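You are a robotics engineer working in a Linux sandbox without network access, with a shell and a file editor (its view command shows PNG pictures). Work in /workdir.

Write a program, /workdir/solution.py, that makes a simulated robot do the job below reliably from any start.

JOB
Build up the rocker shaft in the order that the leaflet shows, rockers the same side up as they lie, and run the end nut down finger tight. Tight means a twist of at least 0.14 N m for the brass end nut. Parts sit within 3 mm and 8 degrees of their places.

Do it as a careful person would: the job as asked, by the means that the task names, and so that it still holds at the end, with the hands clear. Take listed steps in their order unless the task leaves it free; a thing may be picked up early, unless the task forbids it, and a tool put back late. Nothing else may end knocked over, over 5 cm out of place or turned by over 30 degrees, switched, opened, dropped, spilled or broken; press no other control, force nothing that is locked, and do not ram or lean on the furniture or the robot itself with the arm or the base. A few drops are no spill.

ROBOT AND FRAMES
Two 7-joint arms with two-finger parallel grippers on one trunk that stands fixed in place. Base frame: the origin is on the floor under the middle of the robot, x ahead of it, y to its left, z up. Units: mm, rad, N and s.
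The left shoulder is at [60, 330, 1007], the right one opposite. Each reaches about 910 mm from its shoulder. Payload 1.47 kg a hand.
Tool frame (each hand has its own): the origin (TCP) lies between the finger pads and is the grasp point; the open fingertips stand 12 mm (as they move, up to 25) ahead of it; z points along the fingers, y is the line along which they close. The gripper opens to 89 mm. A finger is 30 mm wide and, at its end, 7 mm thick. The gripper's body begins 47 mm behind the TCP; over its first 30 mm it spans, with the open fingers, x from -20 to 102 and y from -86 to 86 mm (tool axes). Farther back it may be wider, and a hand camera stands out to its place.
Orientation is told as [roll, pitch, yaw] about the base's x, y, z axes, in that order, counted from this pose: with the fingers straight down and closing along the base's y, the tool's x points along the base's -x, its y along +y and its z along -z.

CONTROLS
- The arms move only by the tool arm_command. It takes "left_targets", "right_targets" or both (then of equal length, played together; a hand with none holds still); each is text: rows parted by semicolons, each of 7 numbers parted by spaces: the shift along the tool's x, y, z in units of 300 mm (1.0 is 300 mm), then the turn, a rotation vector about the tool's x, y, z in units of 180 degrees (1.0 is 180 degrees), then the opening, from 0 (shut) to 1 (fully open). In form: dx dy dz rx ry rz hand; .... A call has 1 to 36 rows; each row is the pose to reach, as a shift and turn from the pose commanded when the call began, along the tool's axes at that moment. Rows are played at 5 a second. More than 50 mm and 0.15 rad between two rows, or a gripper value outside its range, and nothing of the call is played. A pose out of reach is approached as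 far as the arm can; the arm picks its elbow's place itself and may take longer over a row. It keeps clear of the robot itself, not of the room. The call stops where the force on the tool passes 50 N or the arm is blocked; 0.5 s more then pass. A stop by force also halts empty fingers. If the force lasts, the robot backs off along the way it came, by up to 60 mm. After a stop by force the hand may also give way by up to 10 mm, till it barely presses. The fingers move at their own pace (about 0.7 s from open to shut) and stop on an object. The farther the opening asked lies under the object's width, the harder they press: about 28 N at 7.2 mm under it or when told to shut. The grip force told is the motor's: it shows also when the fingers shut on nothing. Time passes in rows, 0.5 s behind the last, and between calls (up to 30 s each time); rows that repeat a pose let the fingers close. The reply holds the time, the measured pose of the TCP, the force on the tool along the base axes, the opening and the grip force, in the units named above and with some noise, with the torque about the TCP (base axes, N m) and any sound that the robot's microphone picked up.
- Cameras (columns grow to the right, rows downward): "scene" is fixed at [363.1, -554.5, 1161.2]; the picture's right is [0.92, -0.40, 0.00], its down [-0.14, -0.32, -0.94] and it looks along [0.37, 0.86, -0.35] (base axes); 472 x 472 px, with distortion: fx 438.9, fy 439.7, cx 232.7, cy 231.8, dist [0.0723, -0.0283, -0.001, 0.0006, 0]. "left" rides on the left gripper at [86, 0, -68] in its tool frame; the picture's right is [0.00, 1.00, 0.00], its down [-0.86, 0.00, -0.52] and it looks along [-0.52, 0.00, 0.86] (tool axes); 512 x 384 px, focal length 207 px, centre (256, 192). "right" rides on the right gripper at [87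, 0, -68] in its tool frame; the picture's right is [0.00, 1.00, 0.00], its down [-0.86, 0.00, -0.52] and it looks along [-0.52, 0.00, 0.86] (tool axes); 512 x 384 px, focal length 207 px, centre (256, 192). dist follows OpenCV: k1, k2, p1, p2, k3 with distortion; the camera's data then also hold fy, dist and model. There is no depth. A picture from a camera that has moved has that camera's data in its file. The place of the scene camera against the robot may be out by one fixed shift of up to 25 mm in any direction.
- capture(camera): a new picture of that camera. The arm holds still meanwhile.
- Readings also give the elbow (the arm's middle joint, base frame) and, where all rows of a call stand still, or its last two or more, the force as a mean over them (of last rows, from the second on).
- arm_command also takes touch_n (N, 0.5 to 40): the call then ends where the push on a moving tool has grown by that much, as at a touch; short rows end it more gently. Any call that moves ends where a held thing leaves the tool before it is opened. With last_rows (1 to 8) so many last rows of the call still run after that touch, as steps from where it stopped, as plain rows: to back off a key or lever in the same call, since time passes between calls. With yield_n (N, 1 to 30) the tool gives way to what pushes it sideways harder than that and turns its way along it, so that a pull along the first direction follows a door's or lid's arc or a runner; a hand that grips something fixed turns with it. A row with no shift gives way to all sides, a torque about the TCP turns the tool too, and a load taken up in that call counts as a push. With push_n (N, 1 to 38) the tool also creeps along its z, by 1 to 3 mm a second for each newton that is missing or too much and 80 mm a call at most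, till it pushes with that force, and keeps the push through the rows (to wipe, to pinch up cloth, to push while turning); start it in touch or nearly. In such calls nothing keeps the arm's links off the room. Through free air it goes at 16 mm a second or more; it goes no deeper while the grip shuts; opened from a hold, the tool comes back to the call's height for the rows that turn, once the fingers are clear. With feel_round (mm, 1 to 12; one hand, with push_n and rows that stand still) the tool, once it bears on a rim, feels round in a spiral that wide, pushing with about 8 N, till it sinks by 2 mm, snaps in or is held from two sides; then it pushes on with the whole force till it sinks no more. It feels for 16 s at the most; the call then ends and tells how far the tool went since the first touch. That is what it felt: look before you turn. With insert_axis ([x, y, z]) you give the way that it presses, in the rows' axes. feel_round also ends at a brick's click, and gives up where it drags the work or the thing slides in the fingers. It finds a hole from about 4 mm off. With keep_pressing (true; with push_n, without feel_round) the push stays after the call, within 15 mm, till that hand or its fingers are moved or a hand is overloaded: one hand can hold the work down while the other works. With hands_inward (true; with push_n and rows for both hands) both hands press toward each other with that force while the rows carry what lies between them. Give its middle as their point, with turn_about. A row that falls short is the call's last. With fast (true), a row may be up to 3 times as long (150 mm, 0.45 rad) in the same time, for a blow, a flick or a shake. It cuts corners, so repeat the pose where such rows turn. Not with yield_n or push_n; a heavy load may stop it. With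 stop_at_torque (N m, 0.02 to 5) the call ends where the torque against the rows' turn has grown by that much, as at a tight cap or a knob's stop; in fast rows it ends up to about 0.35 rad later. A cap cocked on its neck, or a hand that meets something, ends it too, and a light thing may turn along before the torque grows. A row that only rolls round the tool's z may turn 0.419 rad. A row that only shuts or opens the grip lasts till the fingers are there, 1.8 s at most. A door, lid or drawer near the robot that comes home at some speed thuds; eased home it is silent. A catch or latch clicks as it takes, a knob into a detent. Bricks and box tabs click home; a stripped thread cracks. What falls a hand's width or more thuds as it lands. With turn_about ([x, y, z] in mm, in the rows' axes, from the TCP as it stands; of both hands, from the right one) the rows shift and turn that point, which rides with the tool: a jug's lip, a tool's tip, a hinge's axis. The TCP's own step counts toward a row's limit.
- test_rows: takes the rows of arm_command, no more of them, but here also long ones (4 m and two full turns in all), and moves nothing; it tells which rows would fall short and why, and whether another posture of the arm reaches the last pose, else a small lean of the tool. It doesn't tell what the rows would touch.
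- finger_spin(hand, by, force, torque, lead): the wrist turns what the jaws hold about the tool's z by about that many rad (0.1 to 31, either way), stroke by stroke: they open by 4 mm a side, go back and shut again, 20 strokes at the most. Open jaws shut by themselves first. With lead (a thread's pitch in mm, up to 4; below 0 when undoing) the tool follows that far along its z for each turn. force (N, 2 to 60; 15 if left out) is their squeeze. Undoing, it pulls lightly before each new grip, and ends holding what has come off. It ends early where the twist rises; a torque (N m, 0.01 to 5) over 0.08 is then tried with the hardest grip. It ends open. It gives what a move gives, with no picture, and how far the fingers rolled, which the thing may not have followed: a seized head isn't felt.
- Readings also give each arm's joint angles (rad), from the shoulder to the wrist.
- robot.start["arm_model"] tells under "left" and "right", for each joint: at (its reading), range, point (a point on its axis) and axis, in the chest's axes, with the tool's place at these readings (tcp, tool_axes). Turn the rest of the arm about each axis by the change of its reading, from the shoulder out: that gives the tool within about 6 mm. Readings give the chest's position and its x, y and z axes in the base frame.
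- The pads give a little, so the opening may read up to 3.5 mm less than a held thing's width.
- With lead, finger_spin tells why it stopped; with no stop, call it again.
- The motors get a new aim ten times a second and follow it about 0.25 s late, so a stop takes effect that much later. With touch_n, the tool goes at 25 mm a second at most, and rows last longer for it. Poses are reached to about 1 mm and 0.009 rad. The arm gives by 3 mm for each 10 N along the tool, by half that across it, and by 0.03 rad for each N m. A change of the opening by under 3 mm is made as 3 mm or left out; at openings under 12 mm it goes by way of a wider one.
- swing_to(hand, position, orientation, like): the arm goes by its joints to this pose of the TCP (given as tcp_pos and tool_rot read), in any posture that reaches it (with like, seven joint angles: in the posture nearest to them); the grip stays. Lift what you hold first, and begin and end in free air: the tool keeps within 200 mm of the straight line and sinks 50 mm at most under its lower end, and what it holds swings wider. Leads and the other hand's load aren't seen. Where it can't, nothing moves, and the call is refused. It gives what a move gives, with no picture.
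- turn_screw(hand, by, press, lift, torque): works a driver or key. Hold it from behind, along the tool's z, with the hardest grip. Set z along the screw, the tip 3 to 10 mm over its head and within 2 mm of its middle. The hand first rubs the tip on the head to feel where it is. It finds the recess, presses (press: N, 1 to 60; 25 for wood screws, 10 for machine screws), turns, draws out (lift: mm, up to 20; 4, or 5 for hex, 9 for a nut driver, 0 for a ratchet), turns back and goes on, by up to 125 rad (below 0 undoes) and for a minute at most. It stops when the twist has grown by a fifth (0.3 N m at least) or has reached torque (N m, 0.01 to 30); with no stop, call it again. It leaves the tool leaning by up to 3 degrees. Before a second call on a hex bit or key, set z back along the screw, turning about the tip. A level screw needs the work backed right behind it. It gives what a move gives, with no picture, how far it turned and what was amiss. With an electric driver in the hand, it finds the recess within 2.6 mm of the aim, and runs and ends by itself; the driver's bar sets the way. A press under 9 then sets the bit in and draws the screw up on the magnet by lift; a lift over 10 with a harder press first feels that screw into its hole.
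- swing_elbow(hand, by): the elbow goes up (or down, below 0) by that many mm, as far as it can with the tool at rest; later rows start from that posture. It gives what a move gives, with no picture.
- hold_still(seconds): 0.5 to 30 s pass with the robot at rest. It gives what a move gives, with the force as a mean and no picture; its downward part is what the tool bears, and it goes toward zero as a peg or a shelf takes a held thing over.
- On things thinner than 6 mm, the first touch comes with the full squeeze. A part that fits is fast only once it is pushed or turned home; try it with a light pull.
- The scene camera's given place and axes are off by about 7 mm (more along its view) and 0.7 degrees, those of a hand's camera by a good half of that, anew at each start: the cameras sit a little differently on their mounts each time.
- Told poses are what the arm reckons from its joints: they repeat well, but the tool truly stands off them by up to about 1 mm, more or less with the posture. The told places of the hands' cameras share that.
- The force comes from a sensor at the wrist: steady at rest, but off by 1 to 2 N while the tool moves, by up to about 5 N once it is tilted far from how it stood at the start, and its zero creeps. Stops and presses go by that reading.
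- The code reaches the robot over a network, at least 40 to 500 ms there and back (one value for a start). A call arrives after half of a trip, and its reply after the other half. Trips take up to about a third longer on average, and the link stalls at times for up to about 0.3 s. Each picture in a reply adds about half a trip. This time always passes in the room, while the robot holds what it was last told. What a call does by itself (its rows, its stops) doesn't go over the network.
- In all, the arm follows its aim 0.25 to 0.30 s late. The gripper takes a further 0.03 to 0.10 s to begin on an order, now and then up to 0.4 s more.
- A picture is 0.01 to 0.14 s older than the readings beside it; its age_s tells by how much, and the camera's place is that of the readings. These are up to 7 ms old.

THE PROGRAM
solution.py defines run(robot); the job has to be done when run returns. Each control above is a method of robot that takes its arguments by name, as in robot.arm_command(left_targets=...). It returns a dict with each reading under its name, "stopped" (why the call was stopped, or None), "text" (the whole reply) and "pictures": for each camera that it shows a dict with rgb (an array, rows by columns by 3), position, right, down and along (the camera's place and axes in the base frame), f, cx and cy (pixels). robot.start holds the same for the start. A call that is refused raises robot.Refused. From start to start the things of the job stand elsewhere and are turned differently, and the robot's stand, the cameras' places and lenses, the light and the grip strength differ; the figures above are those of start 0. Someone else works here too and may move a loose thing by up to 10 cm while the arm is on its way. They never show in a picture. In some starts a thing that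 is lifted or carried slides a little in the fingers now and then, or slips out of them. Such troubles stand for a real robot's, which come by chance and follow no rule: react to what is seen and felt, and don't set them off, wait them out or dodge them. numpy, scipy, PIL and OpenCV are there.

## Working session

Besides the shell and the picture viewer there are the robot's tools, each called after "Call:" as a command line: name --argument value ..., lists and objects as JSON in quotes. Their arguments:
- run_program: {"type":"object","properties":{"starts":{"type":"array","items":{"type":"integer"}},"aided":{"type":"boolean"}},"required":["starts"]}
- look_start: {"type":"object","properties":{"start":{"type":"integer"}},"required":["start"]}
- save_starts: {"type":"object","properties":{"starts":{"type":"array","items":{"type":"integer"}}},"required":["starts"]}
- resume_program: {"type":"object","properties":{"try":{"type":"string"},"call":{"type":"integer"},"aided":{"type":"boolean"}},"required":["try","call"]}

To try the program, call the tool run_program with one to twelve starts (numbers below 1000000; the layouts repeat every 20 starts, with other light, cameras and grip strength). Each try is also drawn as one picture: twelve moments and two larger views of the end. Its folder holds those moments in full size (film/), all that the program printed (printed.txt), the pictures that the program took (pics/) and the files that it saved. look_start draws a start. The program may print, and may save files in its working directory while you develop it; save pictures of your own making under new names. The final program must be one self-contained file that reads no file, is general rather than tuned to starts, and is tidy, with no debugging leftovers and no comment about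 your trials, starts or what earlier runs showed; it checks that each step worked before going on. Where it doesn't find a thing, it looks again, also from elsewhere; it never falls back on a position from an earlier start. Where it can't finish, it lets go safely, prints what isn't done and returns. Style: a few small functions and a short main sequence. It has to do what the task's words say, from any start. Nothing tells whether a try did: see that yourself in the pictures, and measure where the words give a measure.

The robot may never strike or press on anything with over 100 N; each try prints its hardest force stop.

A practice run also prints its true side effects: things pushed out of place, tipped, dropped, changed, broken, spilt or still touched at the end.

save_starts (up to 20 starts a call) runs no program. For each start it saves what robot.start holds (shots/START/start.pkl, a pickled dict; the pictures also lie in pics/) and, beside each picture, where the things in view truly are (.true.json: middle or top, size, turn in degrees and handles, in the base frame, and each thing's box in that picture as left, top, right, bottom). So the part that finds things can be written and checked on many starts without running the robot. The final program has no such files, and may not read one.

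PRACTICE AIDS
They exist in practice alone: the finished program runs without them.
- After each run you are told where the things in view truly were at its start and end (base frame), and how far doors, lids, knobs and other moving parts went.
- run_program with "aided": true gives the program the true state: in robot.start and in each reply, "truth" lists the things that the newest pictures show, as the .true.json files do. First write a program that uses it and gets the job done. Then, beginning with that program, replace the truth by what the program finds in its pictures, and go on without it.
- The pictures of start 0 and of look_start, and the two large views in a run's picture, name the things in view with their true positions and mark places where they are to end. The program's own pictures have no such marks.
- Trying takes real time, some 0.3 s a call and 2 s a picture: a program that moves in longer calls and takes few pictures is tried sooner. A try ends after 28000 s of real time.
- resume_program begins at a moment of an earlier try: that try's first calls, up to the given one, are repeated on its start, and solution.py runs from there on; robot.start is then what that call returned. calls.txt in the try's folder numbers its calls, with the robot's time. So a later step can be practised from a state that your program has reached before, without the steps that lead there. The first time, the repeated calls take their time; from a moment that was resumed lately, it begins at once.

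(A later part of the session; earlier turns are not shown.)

```bash
cd /workdir; wc -l src/*.py dev/*.py; cat dev/build.sh; cat src/a_head.py src/b_arm.py
```

```text
   150 src/a_head.py
   165 src/b_arm.py
   114 src/c2_find.py
   130 src/c_see.py
   222 src/d_plan.py
   358 src/e_steps.py
    39 dev/chaos.py
    39 dev/colstat.py
     9 dev/data.py
    23 dev/e1.py
    30 dev/e2.py
    53 dev/e3.py
    63 dev/e4.py
    44 dev/e5.py
    20 dev/e6.py
    23 dev/e7.py
    65 dev/fing.py
    29 dev/kin.py
    29 dev/lib0.py
    16 dev/mont.py
    17 dev/nut1.py
    30 dev/offplan.py
    30 dev/rec.py
    26 dev/rect.py
    22 dev/res.py
    12 dev/show.py
    34 dev/stub.py
    18 dev/summ.py
    17 dev/t1.py
    33 dev/t2.py
    20 dev/t3.py
    16 dev/t4.py
     7 dev/t5.py
    19 dev/t6.py
    12 dev/track.py
     8 dev/u1.py
     8 dev/u10.py
    11 dev/u11.py
     8 dev/u12.py
    11 dev/u13.py
    18 dev/u14.py
    11 dev/u15.py
     7 dev/u16.py
    11 dev/u17.py
    13 dev/u18.py
    18 dev/u19.py
    11 dev/u2.py
    25 dev/u20.py
    13 dev/u3.py
    22 dev/u4.py
    26 dev/u5.py
    12 dev/u6.py
    28 dev/u7.py
    12 dev/u8.py
     9 dev/u9.py
    25 dev/vis.py
     5 dev/x1.py
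  2246 total
#!/bin/bash
cd /workdir; cat src/a_head.py src/b_arm.py src/c_see.py src/c2_find.py src/d_plan.py src/e_steps.py "$@" > solution.py; python -c "import ast;ast.parse(open('/workdir/solution.py').read())"
"""Builds up the rocker shaft and runs its end nut down finger tight.

Each part is found with a hand camera, taken by its hub with the hand leaning so far that
the shaft passes behind the gripper, threaded on by feel and carried down to its seat.
Lengths are in mm, headings in degrees about the base's z axis.
"""
from collections import Counter
from contextlib import suppress
from dataclasses import dataclass, replace
from functools import cached_property, lru_cache
from itertools import product

import cv2
import numpy as np
from scipy.ndimage import gaussian_filter
from scipy.spatial.transform import Rotation

# The leaflet's order, from the foot of the shaft up.
GROUP = ["black rocker", "pedestal", "blue rocker"]
ORDER = GROUP + ["spring"] + GROUP + ["spring"] + GROUP + ["collar", "nut"]

PLATE_TOP, FIRST_SEAT, SHOULDER, SHAFT_TOP = 12.0, 26.0, 254.0, 264.0  # over the board
BOARD_THICKNESS = 12.0
THREAD_PITCH, NUT_TORQUE = 1.5, 0.2
LEAN = 40.0  # of the hand, from the vertical, while it carries a part down the shaft
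HOVER, HEADROOM = 90.0, 10.0  # of the hand over a loose part, of a held part over the shaft
UP = np.array([0.0, 0.0, 1.0])
FINGERS_DOWN = np.diag([-1.0, 1.0, -1.0])


class Trouble(Exception):
    """A step did not work out."""


def spin(heading):
    return Rotation.from_euler("z", heading, degrees=True).as_matrix()


def toward(heading):
    return spin(heading)[:, 0]


def wrap(angle, period=360.0):
    return (angle + period / 2) % period - period / 2


def tool_axes(heading, lean):
    """The fingers point down and, by `lean`, toward `heading`; the camera trails."""
    return Rotation.from_euler("yz", [-lean, heading], degrees=True).as_matrix() @ FINGERS_DOWN


# ---------------------------------------------------------------- the things

def prism(outline, low, high):
    return np.array([[(x, y, z) for x, y in outline] for z in (low, high)], float)


def block(x0, x1, y0, y1, low, high):
    return prism([(x0, y0), (x1, y0), (x1, y1), (x0, y1)], low, high)


def disc(radius, low, high, x=0.0, y=0.0, corners=24):
    angles = np.arange(corners) * 2 * np.pi / corners
    return prism(np.c_[x + radius * np.cos(angles), y + radius * np.sin(angles)], low, high)


@dataclass(frozen=True)
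class Kind:
    """A kind of thing, about its bore, lying as it is to sit when the stand's label faces -x."""
    colour: str
    height: float
    solids: tuple  # convex prisms
    grips: tuple = ()  # heading of the hand, point (x, y) between the fingers, width
    period: float = 360.0  # the turn after which it looks the same; 0 for round things
    shown: tuple = ()  # the prisms that have its colour, where not all do
    match: float = 0.42  # the least score at which it counts as seen


def hub_grips(width, headings):
    return tuple((heading, (0.0, 0.0), width) for heading in headings)


ROCKER_BODY = (
    disc(14, 0, 16),
    prism([(8.5, -11), (-7.5, -12), (2, -35), (7, -35)], 3, 13),
    prism([(7.5, 11), (6, 18), (-5, 18), (-7, 11)], 3, 13),
    block(-5.5, 6.5, 18, 27.5, 4, 12))
ROCKER = Kind(
    "black", 16.0, (*ROCKER_BODY, block(-12, 14.5, 20.5, 25.5, 6, 10), disc(4.3, 3, 13, -1.5, -33.5)),
    hub_grips(28, (-68, 68, -90, 90, -112, 112)) + ((0, (0, -5), 67), (180, (0, -5), 67)),
    shown=ROCKER_BODY, match=0.2)
PEDESTAL_BODY = (
    disc(15, 0, 20),
    prism([(-9, 11.5), (-27, 14.5), (-27, -14.5), (-9, -11.5)], 0, 20),
    block(-34, -27, -27, 27, 0, 20))
PLATE = prism([(x * a, y * b) for x, y in ((1, 1), (-1, 1), (-1, -1), (1, -1))
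               for a, b in ((70, 65), (65, 70))[::x * y]], 0, PLATE_TOP - 1)
BOARD = block(-150, 150, -326, 326, -4, 0)
RAILS = block(-140, 140, 312, 326, 0, 12), block(-140, 140, -326, -312, 0, 12)
KINDS = {
    "black rocker": ROCKER,
    "blue rocker": replace(ROCKER, colour="blue", match=0.42),
    "pedestal": Kind("grey", 20.0, PEDESTAL_BODY,
                     ((-90, (-9.5, 0), 49), (90, (-9.5, 0), 49)) + hub_grips(30, (0, 180, 155, -155)),
                     shown=tuple(solid[1:] for solid in PEDESTAL_BODY)),
    "spring": Kind("brass", 30.0, (disc(12.5, 0, 30),), hub_grips(25, range(-180, 180, 15)), 0,
                   shown=(disc(12.2, 2, 27.5),)),
    "collar": Kind("bronze", 10.0, (disc(15.5, 0, 10),), hub_grips(31, range(-180, 180, 15)), 0),
    "nut": Kind("brass", 12.0, (disc(15, 0, 12, corners=6),), hub_grips(26, range(-180, 180, 60)), 60),
    "stand": Kind("red", PLATE_TOP, (PLATE, disc(18, 0, FIRST_SEAT), disc(9, 0, SHAFT_TOP)),
                  period=90, shown=(PLATE,), match=0.22),
    "board": Kind("wood", 0.0, (BOARD, *RAILS), period=180, shown=(BOARD,), match=0.1),
}

# Colours against the board's: the logs of red over green, of blue over green and of green,
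# each with its spread.
COLOURS = {
    "wood": ((0.0, 0.0, -0.1), (0.04, 0.07, 0.45)),
    "bench": ((0.02, 0.13, -0.55), (0.04, 0.05, 0.35)),
    "grey": ((-0.14, 0.30, 0.0), (0.05, 0.08, 0.35)),
    "black": ((-0.08, 0.2, -2.0), (0.14, 0.25, 0.8)),
    "blue": ((-0.38, 0.64, -0.5), (0.12, 0.16, 0.45)),
    "brass": ((0.05, -0.42, -0.45), (0.07, 0.2, 0.6)),
    "bronze": ((0.36, -0.14, -0.65), (0.11, 0.13, 0.5)),
    "red": ((0.5, 0.27, -1.15), (0.18, 0.1, 0.5)),
}


@dataclass(frozen=True, eq=False)
class Thing:
    name: str
    pos: np.ndarray  # the middle of the bore at the thing's underside
    heading: float = 0.0
    score: float = 1.0  # how well it matched the picture

    @property
    def kind(self):
        return KINDS[self.name]

    def at(self, *local):
        return self.pos + spin(self.heading) @ local

    def solids(self, shown=False):
        turn = spin(self.heading).T
        return [self.pos + solid @ turn for solid in shown and self.kind.shown or self.kind.solids]

    def distance(self, other):
        return np.linalg.norm((self.pos - other.pos)[:2])


# ---------------------------------------------------------------- the arms

class Chain:
    """An arm's kinematics, from the model that the robot gives."""
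    REST_PULL = np.array([0.0, 0.0, 1.0, 0.0, 0.5, 0.0, 0.15])  # elbow up, wrist mid-range

    def __init__(self, start, side):
        model, chest = start["arm_model"][side], np.array(start["chest position"])
        self.at = np.array(model["at"])
        self.low, self.high = np.array(model["range"]).T
        self.points = np.array(model["point"]) + chest
        self.axes = np.array(model["axis"])
        self.tcp = np.array(model["tcp"]) + chest
        self.tool = Rotation.from_matrix(np.transpose(model["tool_axes"])).as_matrix()

    def forward(self, joints):
        """The TCP, the tool's axes, and each joint's point and axis."""
        turns = Rotation.from_rotvec(self.axes * (joints - self.at)[:, None]).as_matrix()
        turn, shift, points, axes = np.eye(3), np.zeros(3), [], []
        for point, axis, own in zip(self.points, self.axes, turns):
            points.append(turn @ point + shift)
            axes.append(turn @ axis)
            shift, turn = shift + turn @ (point - own @ point), turn @ own
        return turn @ self.tcp + shift, turn @ self.tool, np.array(points), np.array(axes)

    def solve(self, pos, tool, joints):
        """Joint angles for a pose, continued from `joints`; None where it is out of reach."""
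        for step in range(60):
            at, now, points, axes = self.forward(joints)
            error = np.r_[(pos - at) / 300, Rotation.from_matrix(tool @ now.T).as_rotvec()]
            if step > 25 and np.linalg.norm(error) < 0.002:
                return joints
            jacobian = np.r_[np.cross(axes, at - points).T / 300, axes.T]
            inverse = jacobian.T @ np.linalg.inv(jacobian @ jacobian.T + 3e-4 * np.eye(6))
            change = inverse @ error
            if step < 22:
                change -= 0.4 * (np.eye(7) - inverse @ jacobian) @ (self.REST_PULL * joints)
            change *= 0.35 / max(0.35, np.abs(change).max())
            joints = np.clip(joints + change, self.low + 0.12, self.high - 0.12)
        return None

    def postures(self, pos, tool):
        """The ways to hold a pose, the wrist rolled one way or the other, the easier first."""
        bearing = np.arctan2(*(pos - self.points[0])[1::-1]) * self.axes[0, 2]
        seeds = [np.array([bearing, 0.6, 0, 1.7, 0.5 * way, 0.7, 1.8 * way]) for way in (1, -1)]
        found = [self.solve(pos, tool, seed) for seed in seeds]
        found = [joints for joints in found if joints is not None and abs(joints[2]) < 1.0]
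        return sorted(found, key=lambda joints: self.REST_PULL @ joints ** 2)


class Hand:
    """One arm with its gripper and camera."""
    FULL_OPENING = 89.0

    def __init__(self, robot, side):
        self.robot, self.side = robot, side
        self.outward = 1 if side == "left" else -1
        self.chain = Chain(robot.start, side)
        self.home = self.chain.points[0] + [360, -30 * self.outward, 30]
        self.rest = self.posture(self.home, -40 * self.outward, 30)
        self.read(robot.start)
        self.asked = self.FULL_OPENING
        picture = robot.start["pictures"][side]
        self.mount = self.axes.T @ (picture["position"] - self.pos)  # the camera's place
        self.mount = calibrate(picture, self)
        self.wood = None  # the board's colour, as this camera sees it
        self.grip = None  # how it holds a part, while it does
        self.load = None  # that part, as it lay

    def posture(self, pos, heading, lean):
        return next(iter(self.chain.postures(pos, tool_axes(heading, lean))), None)

    def read(self, reply):
        side = self.side
        self.pos = np.array(reply[f"{side}_tcp_pos"])
        self.axes = Rotation.from_euler("xyz", reply[f"{side}_tool_rot"]).as_matrix() @ FINGERS_DOWN
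        self.joints = np.array(reply[f"{side}_joint angles"])
        self.force = np.array(reply[f"{side}_wrist_force"])
        self.width = reply[f"{side}_width"]
        self.stopped = reply["stopped"]
        self.commanded = self.pos, self.axes
        return reply

    def move(self, pos=None, axes=None, step=30.0, **options):
        """Goes straight to a pose; tells whether it got there."""
        start, frame = self.commanded
        pos, axes = start if pos is None else pos, frame if axes is None else axes
        shift, turn = frame.T @ (pos - start), Rotation.from_matrix(frame.T @ axes).as_rotvec()
        count = int(min(36, max(np.linalg.norm(shift) / step, np.linalg.norm(turn) / 0.12) + 1))
        opening = min(1.0, self.asked / self.FULL_OPENING)
        rows = [[*shift * share / 300, *turn * share / np.pi, opening]
                for share in np.arange(1, count + 1) / count]
        text = "; ".join(" ".join(f"{value:.5f}" for value in row) for row in rows)
        self.read(self.robot.arm_command(**{f"{self.side}_targets": text}, **options))
        return self.arrived(pos, axes)

    def arrived(self, pos, axes):
        miss = np.linalg.norm(self.pos - pos)
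        if not self.stopped and miss < 2:
            self.commanded = pos, axes
        return not self.stopped and miss < 6

    def open(self, width):
        if width != self.asked:
            self.asked = width
            self.move()

    def swing(self, joints):
        """Goes by the joints to a posture; tells whether it got there."""
        pos, axes = self.chain.forward(joints)[:2]
        angles = Rotation.from_matrix(axes @ FINGERS_DOWN).as_euler("xyz")
        try:
            self.read(self.robot.swing_to(hand=self.side, position=pos.tolist(),
                                          orientation=angles.tolist(), like=joints.tolist()))
        except self.robot.Refused:
            return False
        return self.arrived(pos, axes)

    def feel_down(self, radius):
        """Feels round, pressing straight down, till the held part sinks."""
        self.move(push_n=4, feel_round=radius, insert_axis=(-self.axes[2]).tolist())

    def screw(self, by):
        """Turns the held nut stroke by stroke; tells how far, and whether it has come up tight."""
        reply = self.read(self.robot.finger_spin(hand=self.side, by=by, force=20, torque=NUT_TORQUE,
                                                 lead=THREAD_PITCH))
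        self.asked = self.width
        return reply["fingers rolled"], "rose to the torque asked" in (self.stopped or "")

    def holds(self):
        return self.grip is not None and abs(self.width - self.grip.width + 0.5) < 2.5

    def check_hold(self):
        if self.grip and not self.holds():
            raise Trouble(f"the {self.load.name} slipped from the fingers")

    def look(self):
        return View(self.robot.capture(camera=self.side)["pictures"][self.side], self)


def fingertip(width):
    """How far the fingertips stand ahead of the TCP at an opening."""
    return np.interp(width, [29, 45, 54, 67, 89], [25.2, 23.8, 22.2, 19.9, 11.7])


def hand_boxes(width):
    """Boxes round the gripper and its camera in the tool frame, the fingers' first."""
    half, tip = width / 2, fingertip(width)
    boxes = np.array([
        [(-15, 15), (half, half + 7), (tip - 42, tip)],  # finger
        [(-7, 7), (half + 7, half + 12), (tip - 50, tip - 9)],  # its rib
        [(-8, 8), (half, 56 + width / 3), (-65, -30)],  # knuckle
        [(-20, 20), (0, 48), (-80, -47)], [(-38, 38), (0, 50), (-150, -80)],  # body
        [(-54, -38), (0, 15), (-120, -80)], [(-45, 45), (0, 45), (-290, -150)],
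        [(76, 95), (0, 14), (-90, -63)], [(95, 108), (0, 14), (-95, -78)],  # camera
    ])
    return [box * [[1], [side], [1]] for box in boxes for side in (1, -1)]


@lru_cache
def hand_points(width):
    """Points all through the gripper and its camera, in the tool frame."""
    ticks = [[np.linspace(a, b, 3 if abs(b - a) < 10 else 7) for a, b in box]
             for box in hand_boxes(width)]
    return np.array([point for box in ticks for point in product(*box)])
```

```bash
cd /workdir; cat src/c_see.py src/c2_find.py
```

```text
# ---------------------------------------------------------------- seeing

class View:
    """A picture of a hand's camera, with the camera's place set right."""

    def __init__(self, picture, hand):
        self.hand = hand
        self.eye = hand.pos + hand.axes @ hand.mount
        self.axes = np.c_[picture["right"], picture["down"], picture["along"]]
        self.focal, self.centre = picture["f"], np.array([picture["cx"], picture["cy"]]) - 0.5
        self.rgb = gaussian_filter(picture["rgb"].astype(np.float32), (0.6, 0.6, 0))
        self.logs = np.log(self.rgb + 6)
        self.free = np.ones(self.rgb.shape[:2], np.float32)
        self.hide(hand.pos + np.array(list(product(*box))) @ hand.axes.T
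                  for box in hand_boxes(hand.width)[:8])

    def project(self, points):
        local = (points - self.eye) @ self.axes
        return self.centre + self.focal * local[..., :2] / np.maximum(local[..., 2:], 1)

    def hide(self, solids):
        for solid in solids:
            hull = cv2.convexHull(self.project(solid.reshape(-1, 3)).round().astype(np.int32))
            cv2.fillConvexPoly(self.free, hull, 0)
            cv2.polylines(self.free, [hull], True, 0, 3)

    def learn_wood(self, middle):
        """Takes the board's colour from round the stand's plate; tells whether that is in sight."""
        pixels = self.project(middle + np.vstack([disc(r, 0, 0, corners=60)[0] for r in (100, 115, 130)]))
        logs = sample(self.logs, pixels)[sample(self.free, pixels) > 0.9]
        if len(logs) > 40:
            self.hand.wood = np.median(logs, 0)
            self.__dict__.pop("colours", None)
        return len(logs) > 40

    @cached_property
    def colours(self):
        """For each colour, how surely each pixel has it."""
        tint = self.logs - self.hand.wood
        tint[..., ::2] -= tint[..., 1:2]
        odds = {colour: (1 + (((tint[..., [0, 2, 1]] - mean) / spread) ** 2).sum(2) / 4) ** -3
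                for colour, (mean, spread) in COLOURS.items()}
        total = sum(odds.values()) + 0.002
        return {colour: np.float32(odd / total) for colour, odd in odds.items()}


def sample(image, pixels):
    flat = pixels.reshape(-1, pixels.shape[-2], 2).astype(np.float32)
    values = cv2.remap(image, flat, None, cv2.INTER_LINEAR)
    return values.reshape(pixels.shape[:-1] + image.shape[2:])


def outline(view, solids):
    """Points on the unhidden outline of some prisms, and the outward ways in the picture."""
    points, ways, hulls = [], [], []
    for solid in solids:
        corners = solid.reshape(-1, 3)
        hull = corners[cv2.convexHull(view.project(corners).astype(np.float32), returnPoints=False)[:, 0]]
        pixels = view.project(hull)
        sides = np.roll(pixels, -1, 0) - pixels
        lengths = np.linalg.norm(sides, axis=1) + 1e-9
        outward = sides[:, ::-1] * [1, -1] / lengths[:, None]
        along = np.interp(np.arange(0, lengths.sum() - 0.1, max(1.0, lengths.sum() / 150)),
                          np.r_[0, lengths.cumsum()], np.arange(len(hull) + 1))
        side, share = along.astype(int), along[:, None] % 1
        points.append(hull[side] * (1 - share) + np.roll(hull, -1, 0)[side] * share)
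        ways.append(outward[side])
        hulls.append((outward, (pixels * outward).sum(1)))
    points, ways = np.vstack(points), np.vstack(ways)
    pixels = view.project(points)
    keep = sample(view.free, pixels) > 0.9
    for outward, offsets in hulls:
        keep &= ((pixels + 0.7 * ways) @ outward.T > offsets).any(1)
    return points[keep], ways[keep]


def colour_step(view, thing, pixels, ways):
    """How much more of the thing's colour there is inside the outline than outside."""
    image = view.colours[thing.kind.colour]
    return sum(sample(image, pixels - gap * ways) - sample(image, pixels + gap * ways)
               for gap in (1.0, 2.5)) / 2


def edge_step(view, thing, pixels, ways):
    """How sharply the picture changes across the outline."""
    change = sample(view.rgb, pixels - 0.7 * ways) - sample(view.rgb, pixels + 0.7 * ways)
    return np.sqrt(np.linalg.norm(change, axis=-1) + 2)


def settle(views, thing, measure, steps, rounds):
    """Shifts and turns a thing by ever smaller steps to where its outline fits the views best."""
    steps = np.array(steps, float) * [1, 1, 1, thing.kind.period > 0]
    grid = np.array(list(product(*[(0, -1, 1, -2, 2) if step else (0,) for step in steps])))
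    for moves in (grid * steps / 2 ** halvings for halvings in range(rounds)):
        turns = Rotation.from_euler("z", moves[:, 3:], degrees=True).as_matrix().transpose(0, 2, 1)
        scores = np.zeros(len(moves))
        for view in views:
            points, ways = outline(view, thing.solids(shown=True))
            if len(points) > 12:
                moved = (points - thing.pos) @ turns + thing.pos + moves[:, None, :3]
                scores += measure(view, thing, view.project(moved), ways).mean(1) / len(views)
        best = moves[scores.argmax()]
        thing = Thing(thing.name, thing.pos + best[:3], thing.heading + best[3], scores.max())
    return thing


def calibrate(picture, hand):
    """The camera's true place on the hand, from the edges of the open fingers."""
    half = hand.width / 2
    edges = [((-14.53, half, -18), (-14.53, half, 7), (-1, -1, 0)),  # two ends and the way out
             ((-11, half, 11.75), (11, half, 11.75), (0, -1, 1)),
             ((16.43, half + 6.35, -3), (16.43, half + 6.35, 8), (1, 1, 0))]
    view, points, ways = View(picture, hand), [], []
    for edge in np.array([np.multiply(edge, (1, side, 1)) for edge in edges for side in (1, -1)]):
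        line = hand.pos + np.linspace(edge[0], edge[1], 12) @ hand.axes.T
        ends = view.project(np.array([line[0], line[-1], line[0] + hand.axes @ edge[2]]))
        way = (ends[1] - ends[0])[::-1] * [1, -1]
        points.append(line)
        ways += [way * np.sign(way @ (ends[2] - ends[0])) / np.linalg.norm(way)] * len(line)
    points, ways, grey = np.vstack(points), np.array(ways), view.rgb.mean(2)
    dark = np.median(sample(grey, view.project(points) - 7 * ways))
    shift = np.zeros(3)
    for reach, step, gap, ceiling in ((10, 1, 1.5, dark + 35), (4, 0.3, 0.8, 255), (4, 0.08, 0.8, 255)):
        shifts = shift + step * np.array(list(product(range(-reach, reach + 1), repeat=3)))
        pixels, image = view.project(points - (shifts @ hand.axes.T)[:, None]), np.minimum(grey, ceiling)
        rise = sample(image, pixels + gap * ways) - sample(image, pixels - gap * ways)
        shift = shifts[np.sqrt(np.maximum(rise, 0) + 4).sum(1).argmax()]
    return hand.mount + shift


def best_fit(views, guesses, steps=(2, 2, 0, 4)):
    """The guess that fits the thing's colour best, set onto the edges in the views."""
    rough = max((settle(views, guess, colour_step, steps, 3) for guess in guesses),
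                key=lambda thing: thing.score)
    fine = settle(views, rough, edge_step, np.multiply(steps, 0.4), 4)
    return settle(views, fine, colour_step, (0, 0, 0, 0), 1)


@lru_cache
def templates(name, cell):
    """For each heading, weights that are high on a thing's footprint and low round it."""
    found = {}
    for heading in range(0, int(KINDS[name].period) or 1, 15):
        mask = np.zeros((57, 57), np.uint8)
        for solid in Thing(name, np.zeros(3), heading).solids(shown=True):
            cv2.fillConvexPoly(mask, np.round(solid[0, :, :2] / cell + 28).astype(np.int32), 1)
        ring = cv2.dilate(mask, np.ones((9, 9))) - cv2.dilate(mask, np.ones((3, 3)))
        cv2.circle(mask, (28, 28), 7 // cell, 0, -1)
        found[heading] = np.float32(mask / mask.sum() - ring / ring.sum())
    return found


def grid_round(middle, reach, cell):
    ticks = np.arange(-reach, reach + 1, cell)
    return middle + np.dstack(np.meshgrid(ticks, ticks, 0.0))


def search(view, name, spots, count=1, allowed=True):
    """Things of a kind on a square grid of spots, from the likeliest few places."""
    kind, cell = KINDS[name], spots[0, 1, 0] - spots[0, 0, 0]
    pixels = view.project(spots + (kind.shown or kind.solids)[0][..., 2].mean() * UP)
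    colour, weights = sample(view.colours[kind.colour], pixels), templates(name, round(cell))
    scores = np.array([cv2.filter2D(colour, -1, image) for image in weights.values()])
    best, found = scores.max(0) * sample(view.free, pixels) * allowed, []
    while len(found) < count and best.max() > 0.15:
        row, column = np.unravel_index(best.argmax(), best.shape)
        cv2.circle(best, (int(column), int(row)), 11, 0, -1)
        heading = list(weights)[scores[:, row, column].argmax()]
        guesses = [Thing(name, spots[row, column], heading + turn) for turn in {0, kind.period / 2}]
        found.append(best_fit([view], guesses, (cell, cell, 0, 4)))
    return [thing for thing in found if thing.score > kind.match]


def red_patches(view):
    """The ways from the camera to the larger red patches in its picture."""
    red = (view.logs[..., 0] - view.logs[..., 1:].max(2) > 0.42) & (view.free > 0)
    red = cv2.morphologyEx(red.astype(np.uint8), cv2.MORPH_CLOSE, np.ones((7, 7)))
    stats, middles = cv2.connectedComponentsWithStats(red)[2:]
    rays = [view.axes @ np.r_[middle - view.centre, view.focal]
            for middle in middles[1:][stats[1:, cv2.CC_STAT_AREA] > 150]]
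    return [ray / np.linalg.norm(ray) for ray in rays]


def find_stand(views):
    """The stand, from its red plate in two pictures; the label on the plate tells its heading."""
    def label_brightness(stand):
        label = np.array([stand.at(x, y, PLATE_TOP) for x in (-58, -52) for y in range(-30, 31, 5)])
        return sum(sample(view.logs, view.project(label)).mean() for view in views)

    stands = []
    for rays in product(*map(red_patches, views)):
        ranges = np.linalg.lstsq(np.c_[rays[0], -rays[1]], views[1].eye - views[0].eye, rcond=None)[0]
        a, b = (view.eye + ray * length for view, ray, length in zip(views, rays, ranges))
        pos = (a + b) / 2 - PLATE_TOP * UP
        if np.linalg.norm(a - b) < 30 and 150 < min(ranges) and max(ranges) < 1100:
            if all(view.learn_wood(pos) for view in views):
                guesses = [Thing("stand", pos, heading) for heading in range(0, 90, 15)]
                stands.append(best_fit(views, guesses, (5, 5, 5, 4)))
    stand = max(stands, key=lambda thing: thing.score, default=None)
    if stand and stand.score > stand.kind.match and all(view.learn_wood(stand.pos) for view in views):
        return max((replace(stand, heading=wrap(stand.heading + turn)) for turn in (0, 90, 180, 270)),
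                   key=label_brightness)
    return None


def find_board(views, stand):
    """The board under the stand, its x axis pointing away from the robot."""
    boards = [board for view in views for board in search(view, "board", grid_round(stand.pos, 600, 15))]
    if not boards:
        return None
    rough = max(boards, key=lambda board: board.score)
    board = best_fit(views, [replace(rough, pos=rough.at(0, y, 0)) for y in range(-72, 73, 24)], (4, 4, 0, 0.5))
    return replace(board, heading=wrap(board.heading, 180))


def find_parts(view, bench):
    """The loose parts on and round the board."""
    view.hide(bench.stand.solids()[1:] + [solid for part in bench.stack() for solid in part.solids()])
    spots = bench.ground(grid_round(bench.board.pos, 440, 2))
    ahead = (spots - bench.board.pos) @ toward(bench.board.heading)
    return [part for name in sorted(set(ORDER))
            for part in search(view, name, spots, 8, (ahead > -225) & (ahead < 190))]


def locate(view, part):
    """A part as a close view shows it; None if it is not where it was, or is something else."""
    names = [name for name in KINDS if KINDS[name].colour == part.kind.colour]
    spots = grid_round(part.pos, 10, 10).reshape(-1, 3)
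    best = best_fit([view], [replace(part, name=name, pos=spot) for name in names for spot in spots])
    if best.name != part.name or best.score < part.kind.match or best.distance(part) > 10:
        return None
    turn = wrap(best.heading - part.heading, part.kind.period) if part.kind.period else 0.0
    return replace(best, heading=part.heading + turn) if abs(turn) < 12 else None


def read_seat(view, bench, seat):
    """The part as it sits at this seat on the shaft; None if it is not there."""
    rest = bench.stand.pos[2] + SHAFT_TOP - seat.pos[2]
    if rest > seat.kind.height:
        view.hide([seat.pos + disc(9, seat.kind.height, rest)])
    guesses = [replace(seat, heading=seat.heading + turn)
               for turn in range(0, int(seat.kind.period) or 1, 15)]
    part = best_fit([view], guesses, (1.5, 1.5, 0, 4))
    return part if part.score > 0.8 * seat.kind.match else None
```

```bash
cd /workdir; cat src/d_plan.py
```

```text
# ---------------------------------------------------------------- planning

class Relief:
    """How high things stand over each spot of the bench, with a margin that is wider for tall ones."""
    SPAN = 700

    def __init__(self, board, things, margin):
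        self.corner = board.pos[:2] - self.SPAN
        leaflet = board.pos + block(190, 600, -600, 600, 0, 270) @ spin(board.heading).T
        solids = [leaflet] + [solid for thing in [board, *things] for solid in thing.solids()]
        tops = np.full((2 * self.SPAN,) * 2, board.pos[2] - BOARD_THICKNESS, np.float32)
        for solid in sorted(solids, key=lambda solid: solid[1, 0, 2]):
            cells = np.round(solid[1, :, :2] - self.corner).astype(np.int32)
            cv2.fillConvexPoly(tops, cells, float(solid[1, 0, 2]))
        narrow, wide = (cv2.getStructuringElement(cv2.MORPH_ELLIPSE, (2 * by + 1,) * 2)
                        for by in (margin, margin + 5))
        tall = np.where(tops > board.pos[2] + 35, tops, tops.min())
        self.tops = np.maximum(cv2.dilate(tops, narrow), cv2.dilate(tall, wide))

    def under(self, points):
        cells = np.clip(np.round(points[..., :2] - self.corner), 0, 2 * self.SPAN - 1).astype(int)
        return self.tops[cells[..., 1], cells[..., 0]]

    def clearance(self, points):
        """How far the points stay above everything, at the least."""
        return (points[:, 2] - self.under(points)).min()


class Bench:
    """What is known of the work: the stand, its board, the parts on the shaft and the loose ones."""

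    def __init__(self, hands, stand, board):
        self.hands, self.stand, self.board = hands, stand, board
        self.fitted, self.seen = [], []
        self.aims = {}  # for a hand and its lean: where it sees the shaft, from the stand's middle

    def seat(self, name, index=None):
        """Where a part is to sit; by default on top of those that are fitted."""
        level = FIRST_SEAT + sum(KINDS[below].height for below in self.fitted[:index])
        return Thing(name, self.stand.at(0, 0, SHOULDER if name == "nut" else level), self.stand.heading)

    def loose(self, name=None):
        """The parts that were seen lying about, no more of a kind than are still to be fitted."""
        left, parts = Counter(ORDER) - Counter(self.fitted), []
        for part in sorted(self.seen, key=lambda part: -part.score):
            if left[part.name] > 0 and all(part.distance(other) > 22 for other in parts):
                left[part.name] -= 1
                parts.append(part)
        return sorted((part for part in parts if name in (None, part.name)), key=lambda part: part.pos[0])

    def forget(self, part):
        self.seen = [other for other in self.seen if other.distance(part) > 22]

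    def over_shaft(self, seat):
        return replace(seat, pos=np.r_[seat.pos[:2], self.stand.pos[2] + SHAFT_TOP + HEADROOM])

    def stack(self):
        return [self.seat(name, index) for index, name in enumerate(self.fitted)]

    def relief(self, without=None, margin=2):
        others = [part for part in self.loose() if part is not without]
        return Relief(self.board, [self.stand, *self.stack(), *others], margin)

    def ground(self, spots):
        """The spots, set down on the bench, the board or the stand's plate."""
        tops = np.minimum(Relief(self.board, [self.stand], 0).under(spots), self.stand.pos[2] + PLATE_TOP)
        return np.concatenate([spots[..., :2], tops[..., None]], -1)

    def side_of(self, thing):
        """The hand on whose side of the stand a thing lies."""
        return self.hands[int((thing.pos - self.stand.pos) @ toward(self.board.heading + 90) < 0)]


def arm_points(hand, joints, width):
    """Points on the outside of the hand and the forearm in a posture."""
    pos, axes, points, _ = hand.chain.forward(joints)
    spine = np.vstack([np.linspace(points[3], points[4], 25), np.linspace(points[4], points[6], 8)])
    ring = disc(55, -50, 0, corners=20)[0] * [[[1, 1, 0.4]], [[0.6, 0.6, 1]]]
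    forearm = (spine[:, None] + ring.reshape(-1, 3)).reshape(-1, 3)
    return np.vstack([pos + hand_points(round(width)) @ axes.T, forearm])


@dataclass(frozen=True)
class Grip:
    """How a hand holds a part."""
    hand: Hand
    heading: float  # of the hand, less that of the part
    point: tuple
    width: float
    lean: float
    play: float = 14.0  # between the open fingers and the part
    slack: tuple = (0.0, 0.0)  # how far ahead of its best place and above it the hand closes
    carries: bool = True  # onto the shaft, rather than only to a better place

    def pose(self, part):
        """The TCP and the tool's axes, the fingers ending just over the part's underside."""
        heading, lean = part.heading + self.heading, np.radians(self.lean)
        over = fingertip(self.width) * np.cos(lean) + 15 * np.sin(lean) + 1.5 + self.slack[1]
        ahead = 7.0 * self.lean / LEAN - self.slack[0]
        return part.at(*self.point, over) - ahead * toward(heading), tool_axes(heading, self.lean)

    def awkwardness(self, part):
        return abs(wrap(part.heading + self.heading + 55 * self.hand.outward))

    def hover(self, part, relief, like):
        """The posture from which the hand comes down round the part; None where it cannot."""
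        pos, axes = self.pose(part)
        for width in (self.width + self.play, self.width):
            if relief.clearance(pos + hand_points(width) @ axes.T) < 0.5:
                return None
        for joints in sorted(self.hand.chain.postures(pos, axes), key=lambda it: abs(it - like).max()):
            if relief.clearance(arm_points(self.hand, joints, self.width)) > -1:
                above = self.hand.chain.solve(pos + HOVER * UP, axes, joints)
                if above is not None:
                    return above
        return None


def grips(bench, part, leans, plays=(14, 8)):
    """The ways to hold a part, the easier first."""
    found = [Grip(hand, *grip, lean, play) for hand in bench.hands for grip in part.kind.grips
             for lean in leans for play in plays]
    return sorted(found, key=lambda grip: (grip.hand is not bench.side_of(part), -grip.play,
                                           grip.awkwardness(part)))


def gate_to(bench, grip, seat):
    """The posture beside the shaft's end from which a grip gets to a seat; None if there is none."""
    chain = grip.hand.chain
    pos, axes = grip.pose(bench.over_shaft(seat))
    back = (chain.points[0] - pos if grip.lean == 0 else -axes[:, 2]) * [1, 1, 0]
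    for joints in chain.postures(pos, axes):
        gate = chain.solve(pos + 110 * back / np.linalg.norm(back), axes, joints)
        if gate is not None and chain.solve(*grip.pose(seat), joints) is not None:
            return gate
    return None


def seat_for(bench, grip, name):
    """The next seat, turned to suit the hand where the part is round; None if it is out of reach."""
    seats = [bench.seat(name)]
    if KINDS[name].period < 360:
        seats = [replace(seats[0], heading=-grip.hand.outward * way - grip.heading) for way in (60, 30, 120)]
    return next((seat for seat in seats if gate_to(bench, grip, seat) is not None), None)


def carrying_grip(bench, part, relief):
    """A grip that takes the part from where it lies onto the shaft, and its posture over the part."""
    for grip in grips(bench, part, [0 if part.name == "nut" else LEAN]):
        if not grip.point[1] and grip.hover(part, relief, grip.hand.rest) is not None:
            seat = seat_for(bench, grip, part.name)
            if seat:
                return grip, grip.hover(part, relief, gate_to(bench, grip, seat))
    return None


def free_place(bench, grip, part, like):
    """A clear place to which a grip can bring a part, and its posture there; None if there is none."""
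    relief, roomy = bench.relief(part), bench.relief(part, margin=25)
    spots = [bench.board.at(x, y, 0) for x in (-105, -70, -35) for y in range(-270, 271, 30)]
    spots.sort(key=lambda spot: np.linalg.norm(spot - part.pos))
    for turn, spot in product((0, 30, -30, 60, -60, 90, -90), spots):
        place = Thing(part.name, spot, bench.stand.heading + turn)
        if roomy.clearance(np.vstack([solid[0] for solid in place.solids()])) > -1:
            hover = grip.hover(place, relief, like)
            if hover is not None and carrying_grip(bench, place, relief):
                return place, hover
    return None


def shifting_grip(bench, part, relief):
    """A grip that can move a part from an awkward place to a better one, and its posture over it."""
    for slack in ((0, 0), (-4, 0), (0, 5), (-8, 0), (-4, 5), (0, 10)):
        for grip in grips(bench, part, (20, 0, LEAN)):
            grip = replace(grip, slack=slack, carries=False)
            hover = grip.hover(part, relief, grip.hand.rest)
            if hover is not None and free_place(bench, grip, part, hover):
                return grip, hover
    return None


def choose(bench, name):
    """A loose part of this kind, a grip for it and the posture over it."""
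    for planner, part in product((carrying_grip, shifting_grip), bench.loose(name)):
        if plan := planner(bench, part, bench.relief(part)):
            return part, *plan
    raise Trouble(f"no {name} was found within reach")


def travel(bench, hand, goal):
    """Swings the arm to a posture, by a detour nearer the robot where something is in the way."""
    def clear(a, b):
        for joints in np.linspace(a, b, 30):
            points = arm_points(hand, joints, hand.width)
            if hand.grip:
                points = np.vstack([points, hand.chain.forward(joints)[0] + disc(38, -32, 0)[0]])
            if relief.clearance(points) < 5:
                return False
        return True

    def detours(joints):
        pos, axes = hand.chain.forward(joints)[:2]
        found = [hand.chain.solve(np.array([pos[0] - by, pos[1], bench.stand.pos[2] + 300]), axes, joints)
                 for by in (40, 200)] + [np.r_[hand.rest[:4], joints[4:]]]
        return [[]] + [[way] for way in found if way is not None and abs(way[2]) < 1.0]

    def length(route):
        return np.linalg.norm(np.diff([hand.joints] + route, axis=0), axis=1).sum() + len(route)

    if goal is None:
        raise Trouble(f"the {hand.side} arm cannot reach far enough")
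    routes = sorted((out + back + [goal] for out in detours(hand.joints) for back in detours(goal)), key=length)
    for margin in (15, 2):
        relief = bench.relief(margin=margin)
        for route in routes:
            arrived = all(map(clear, [hand.joints] + route, route)) and all(map(hand.swing, route))
            hand.check_hold()
            if arrived:
                return
    raise Trouble(f"the {hand.side} arm found no free way")
```

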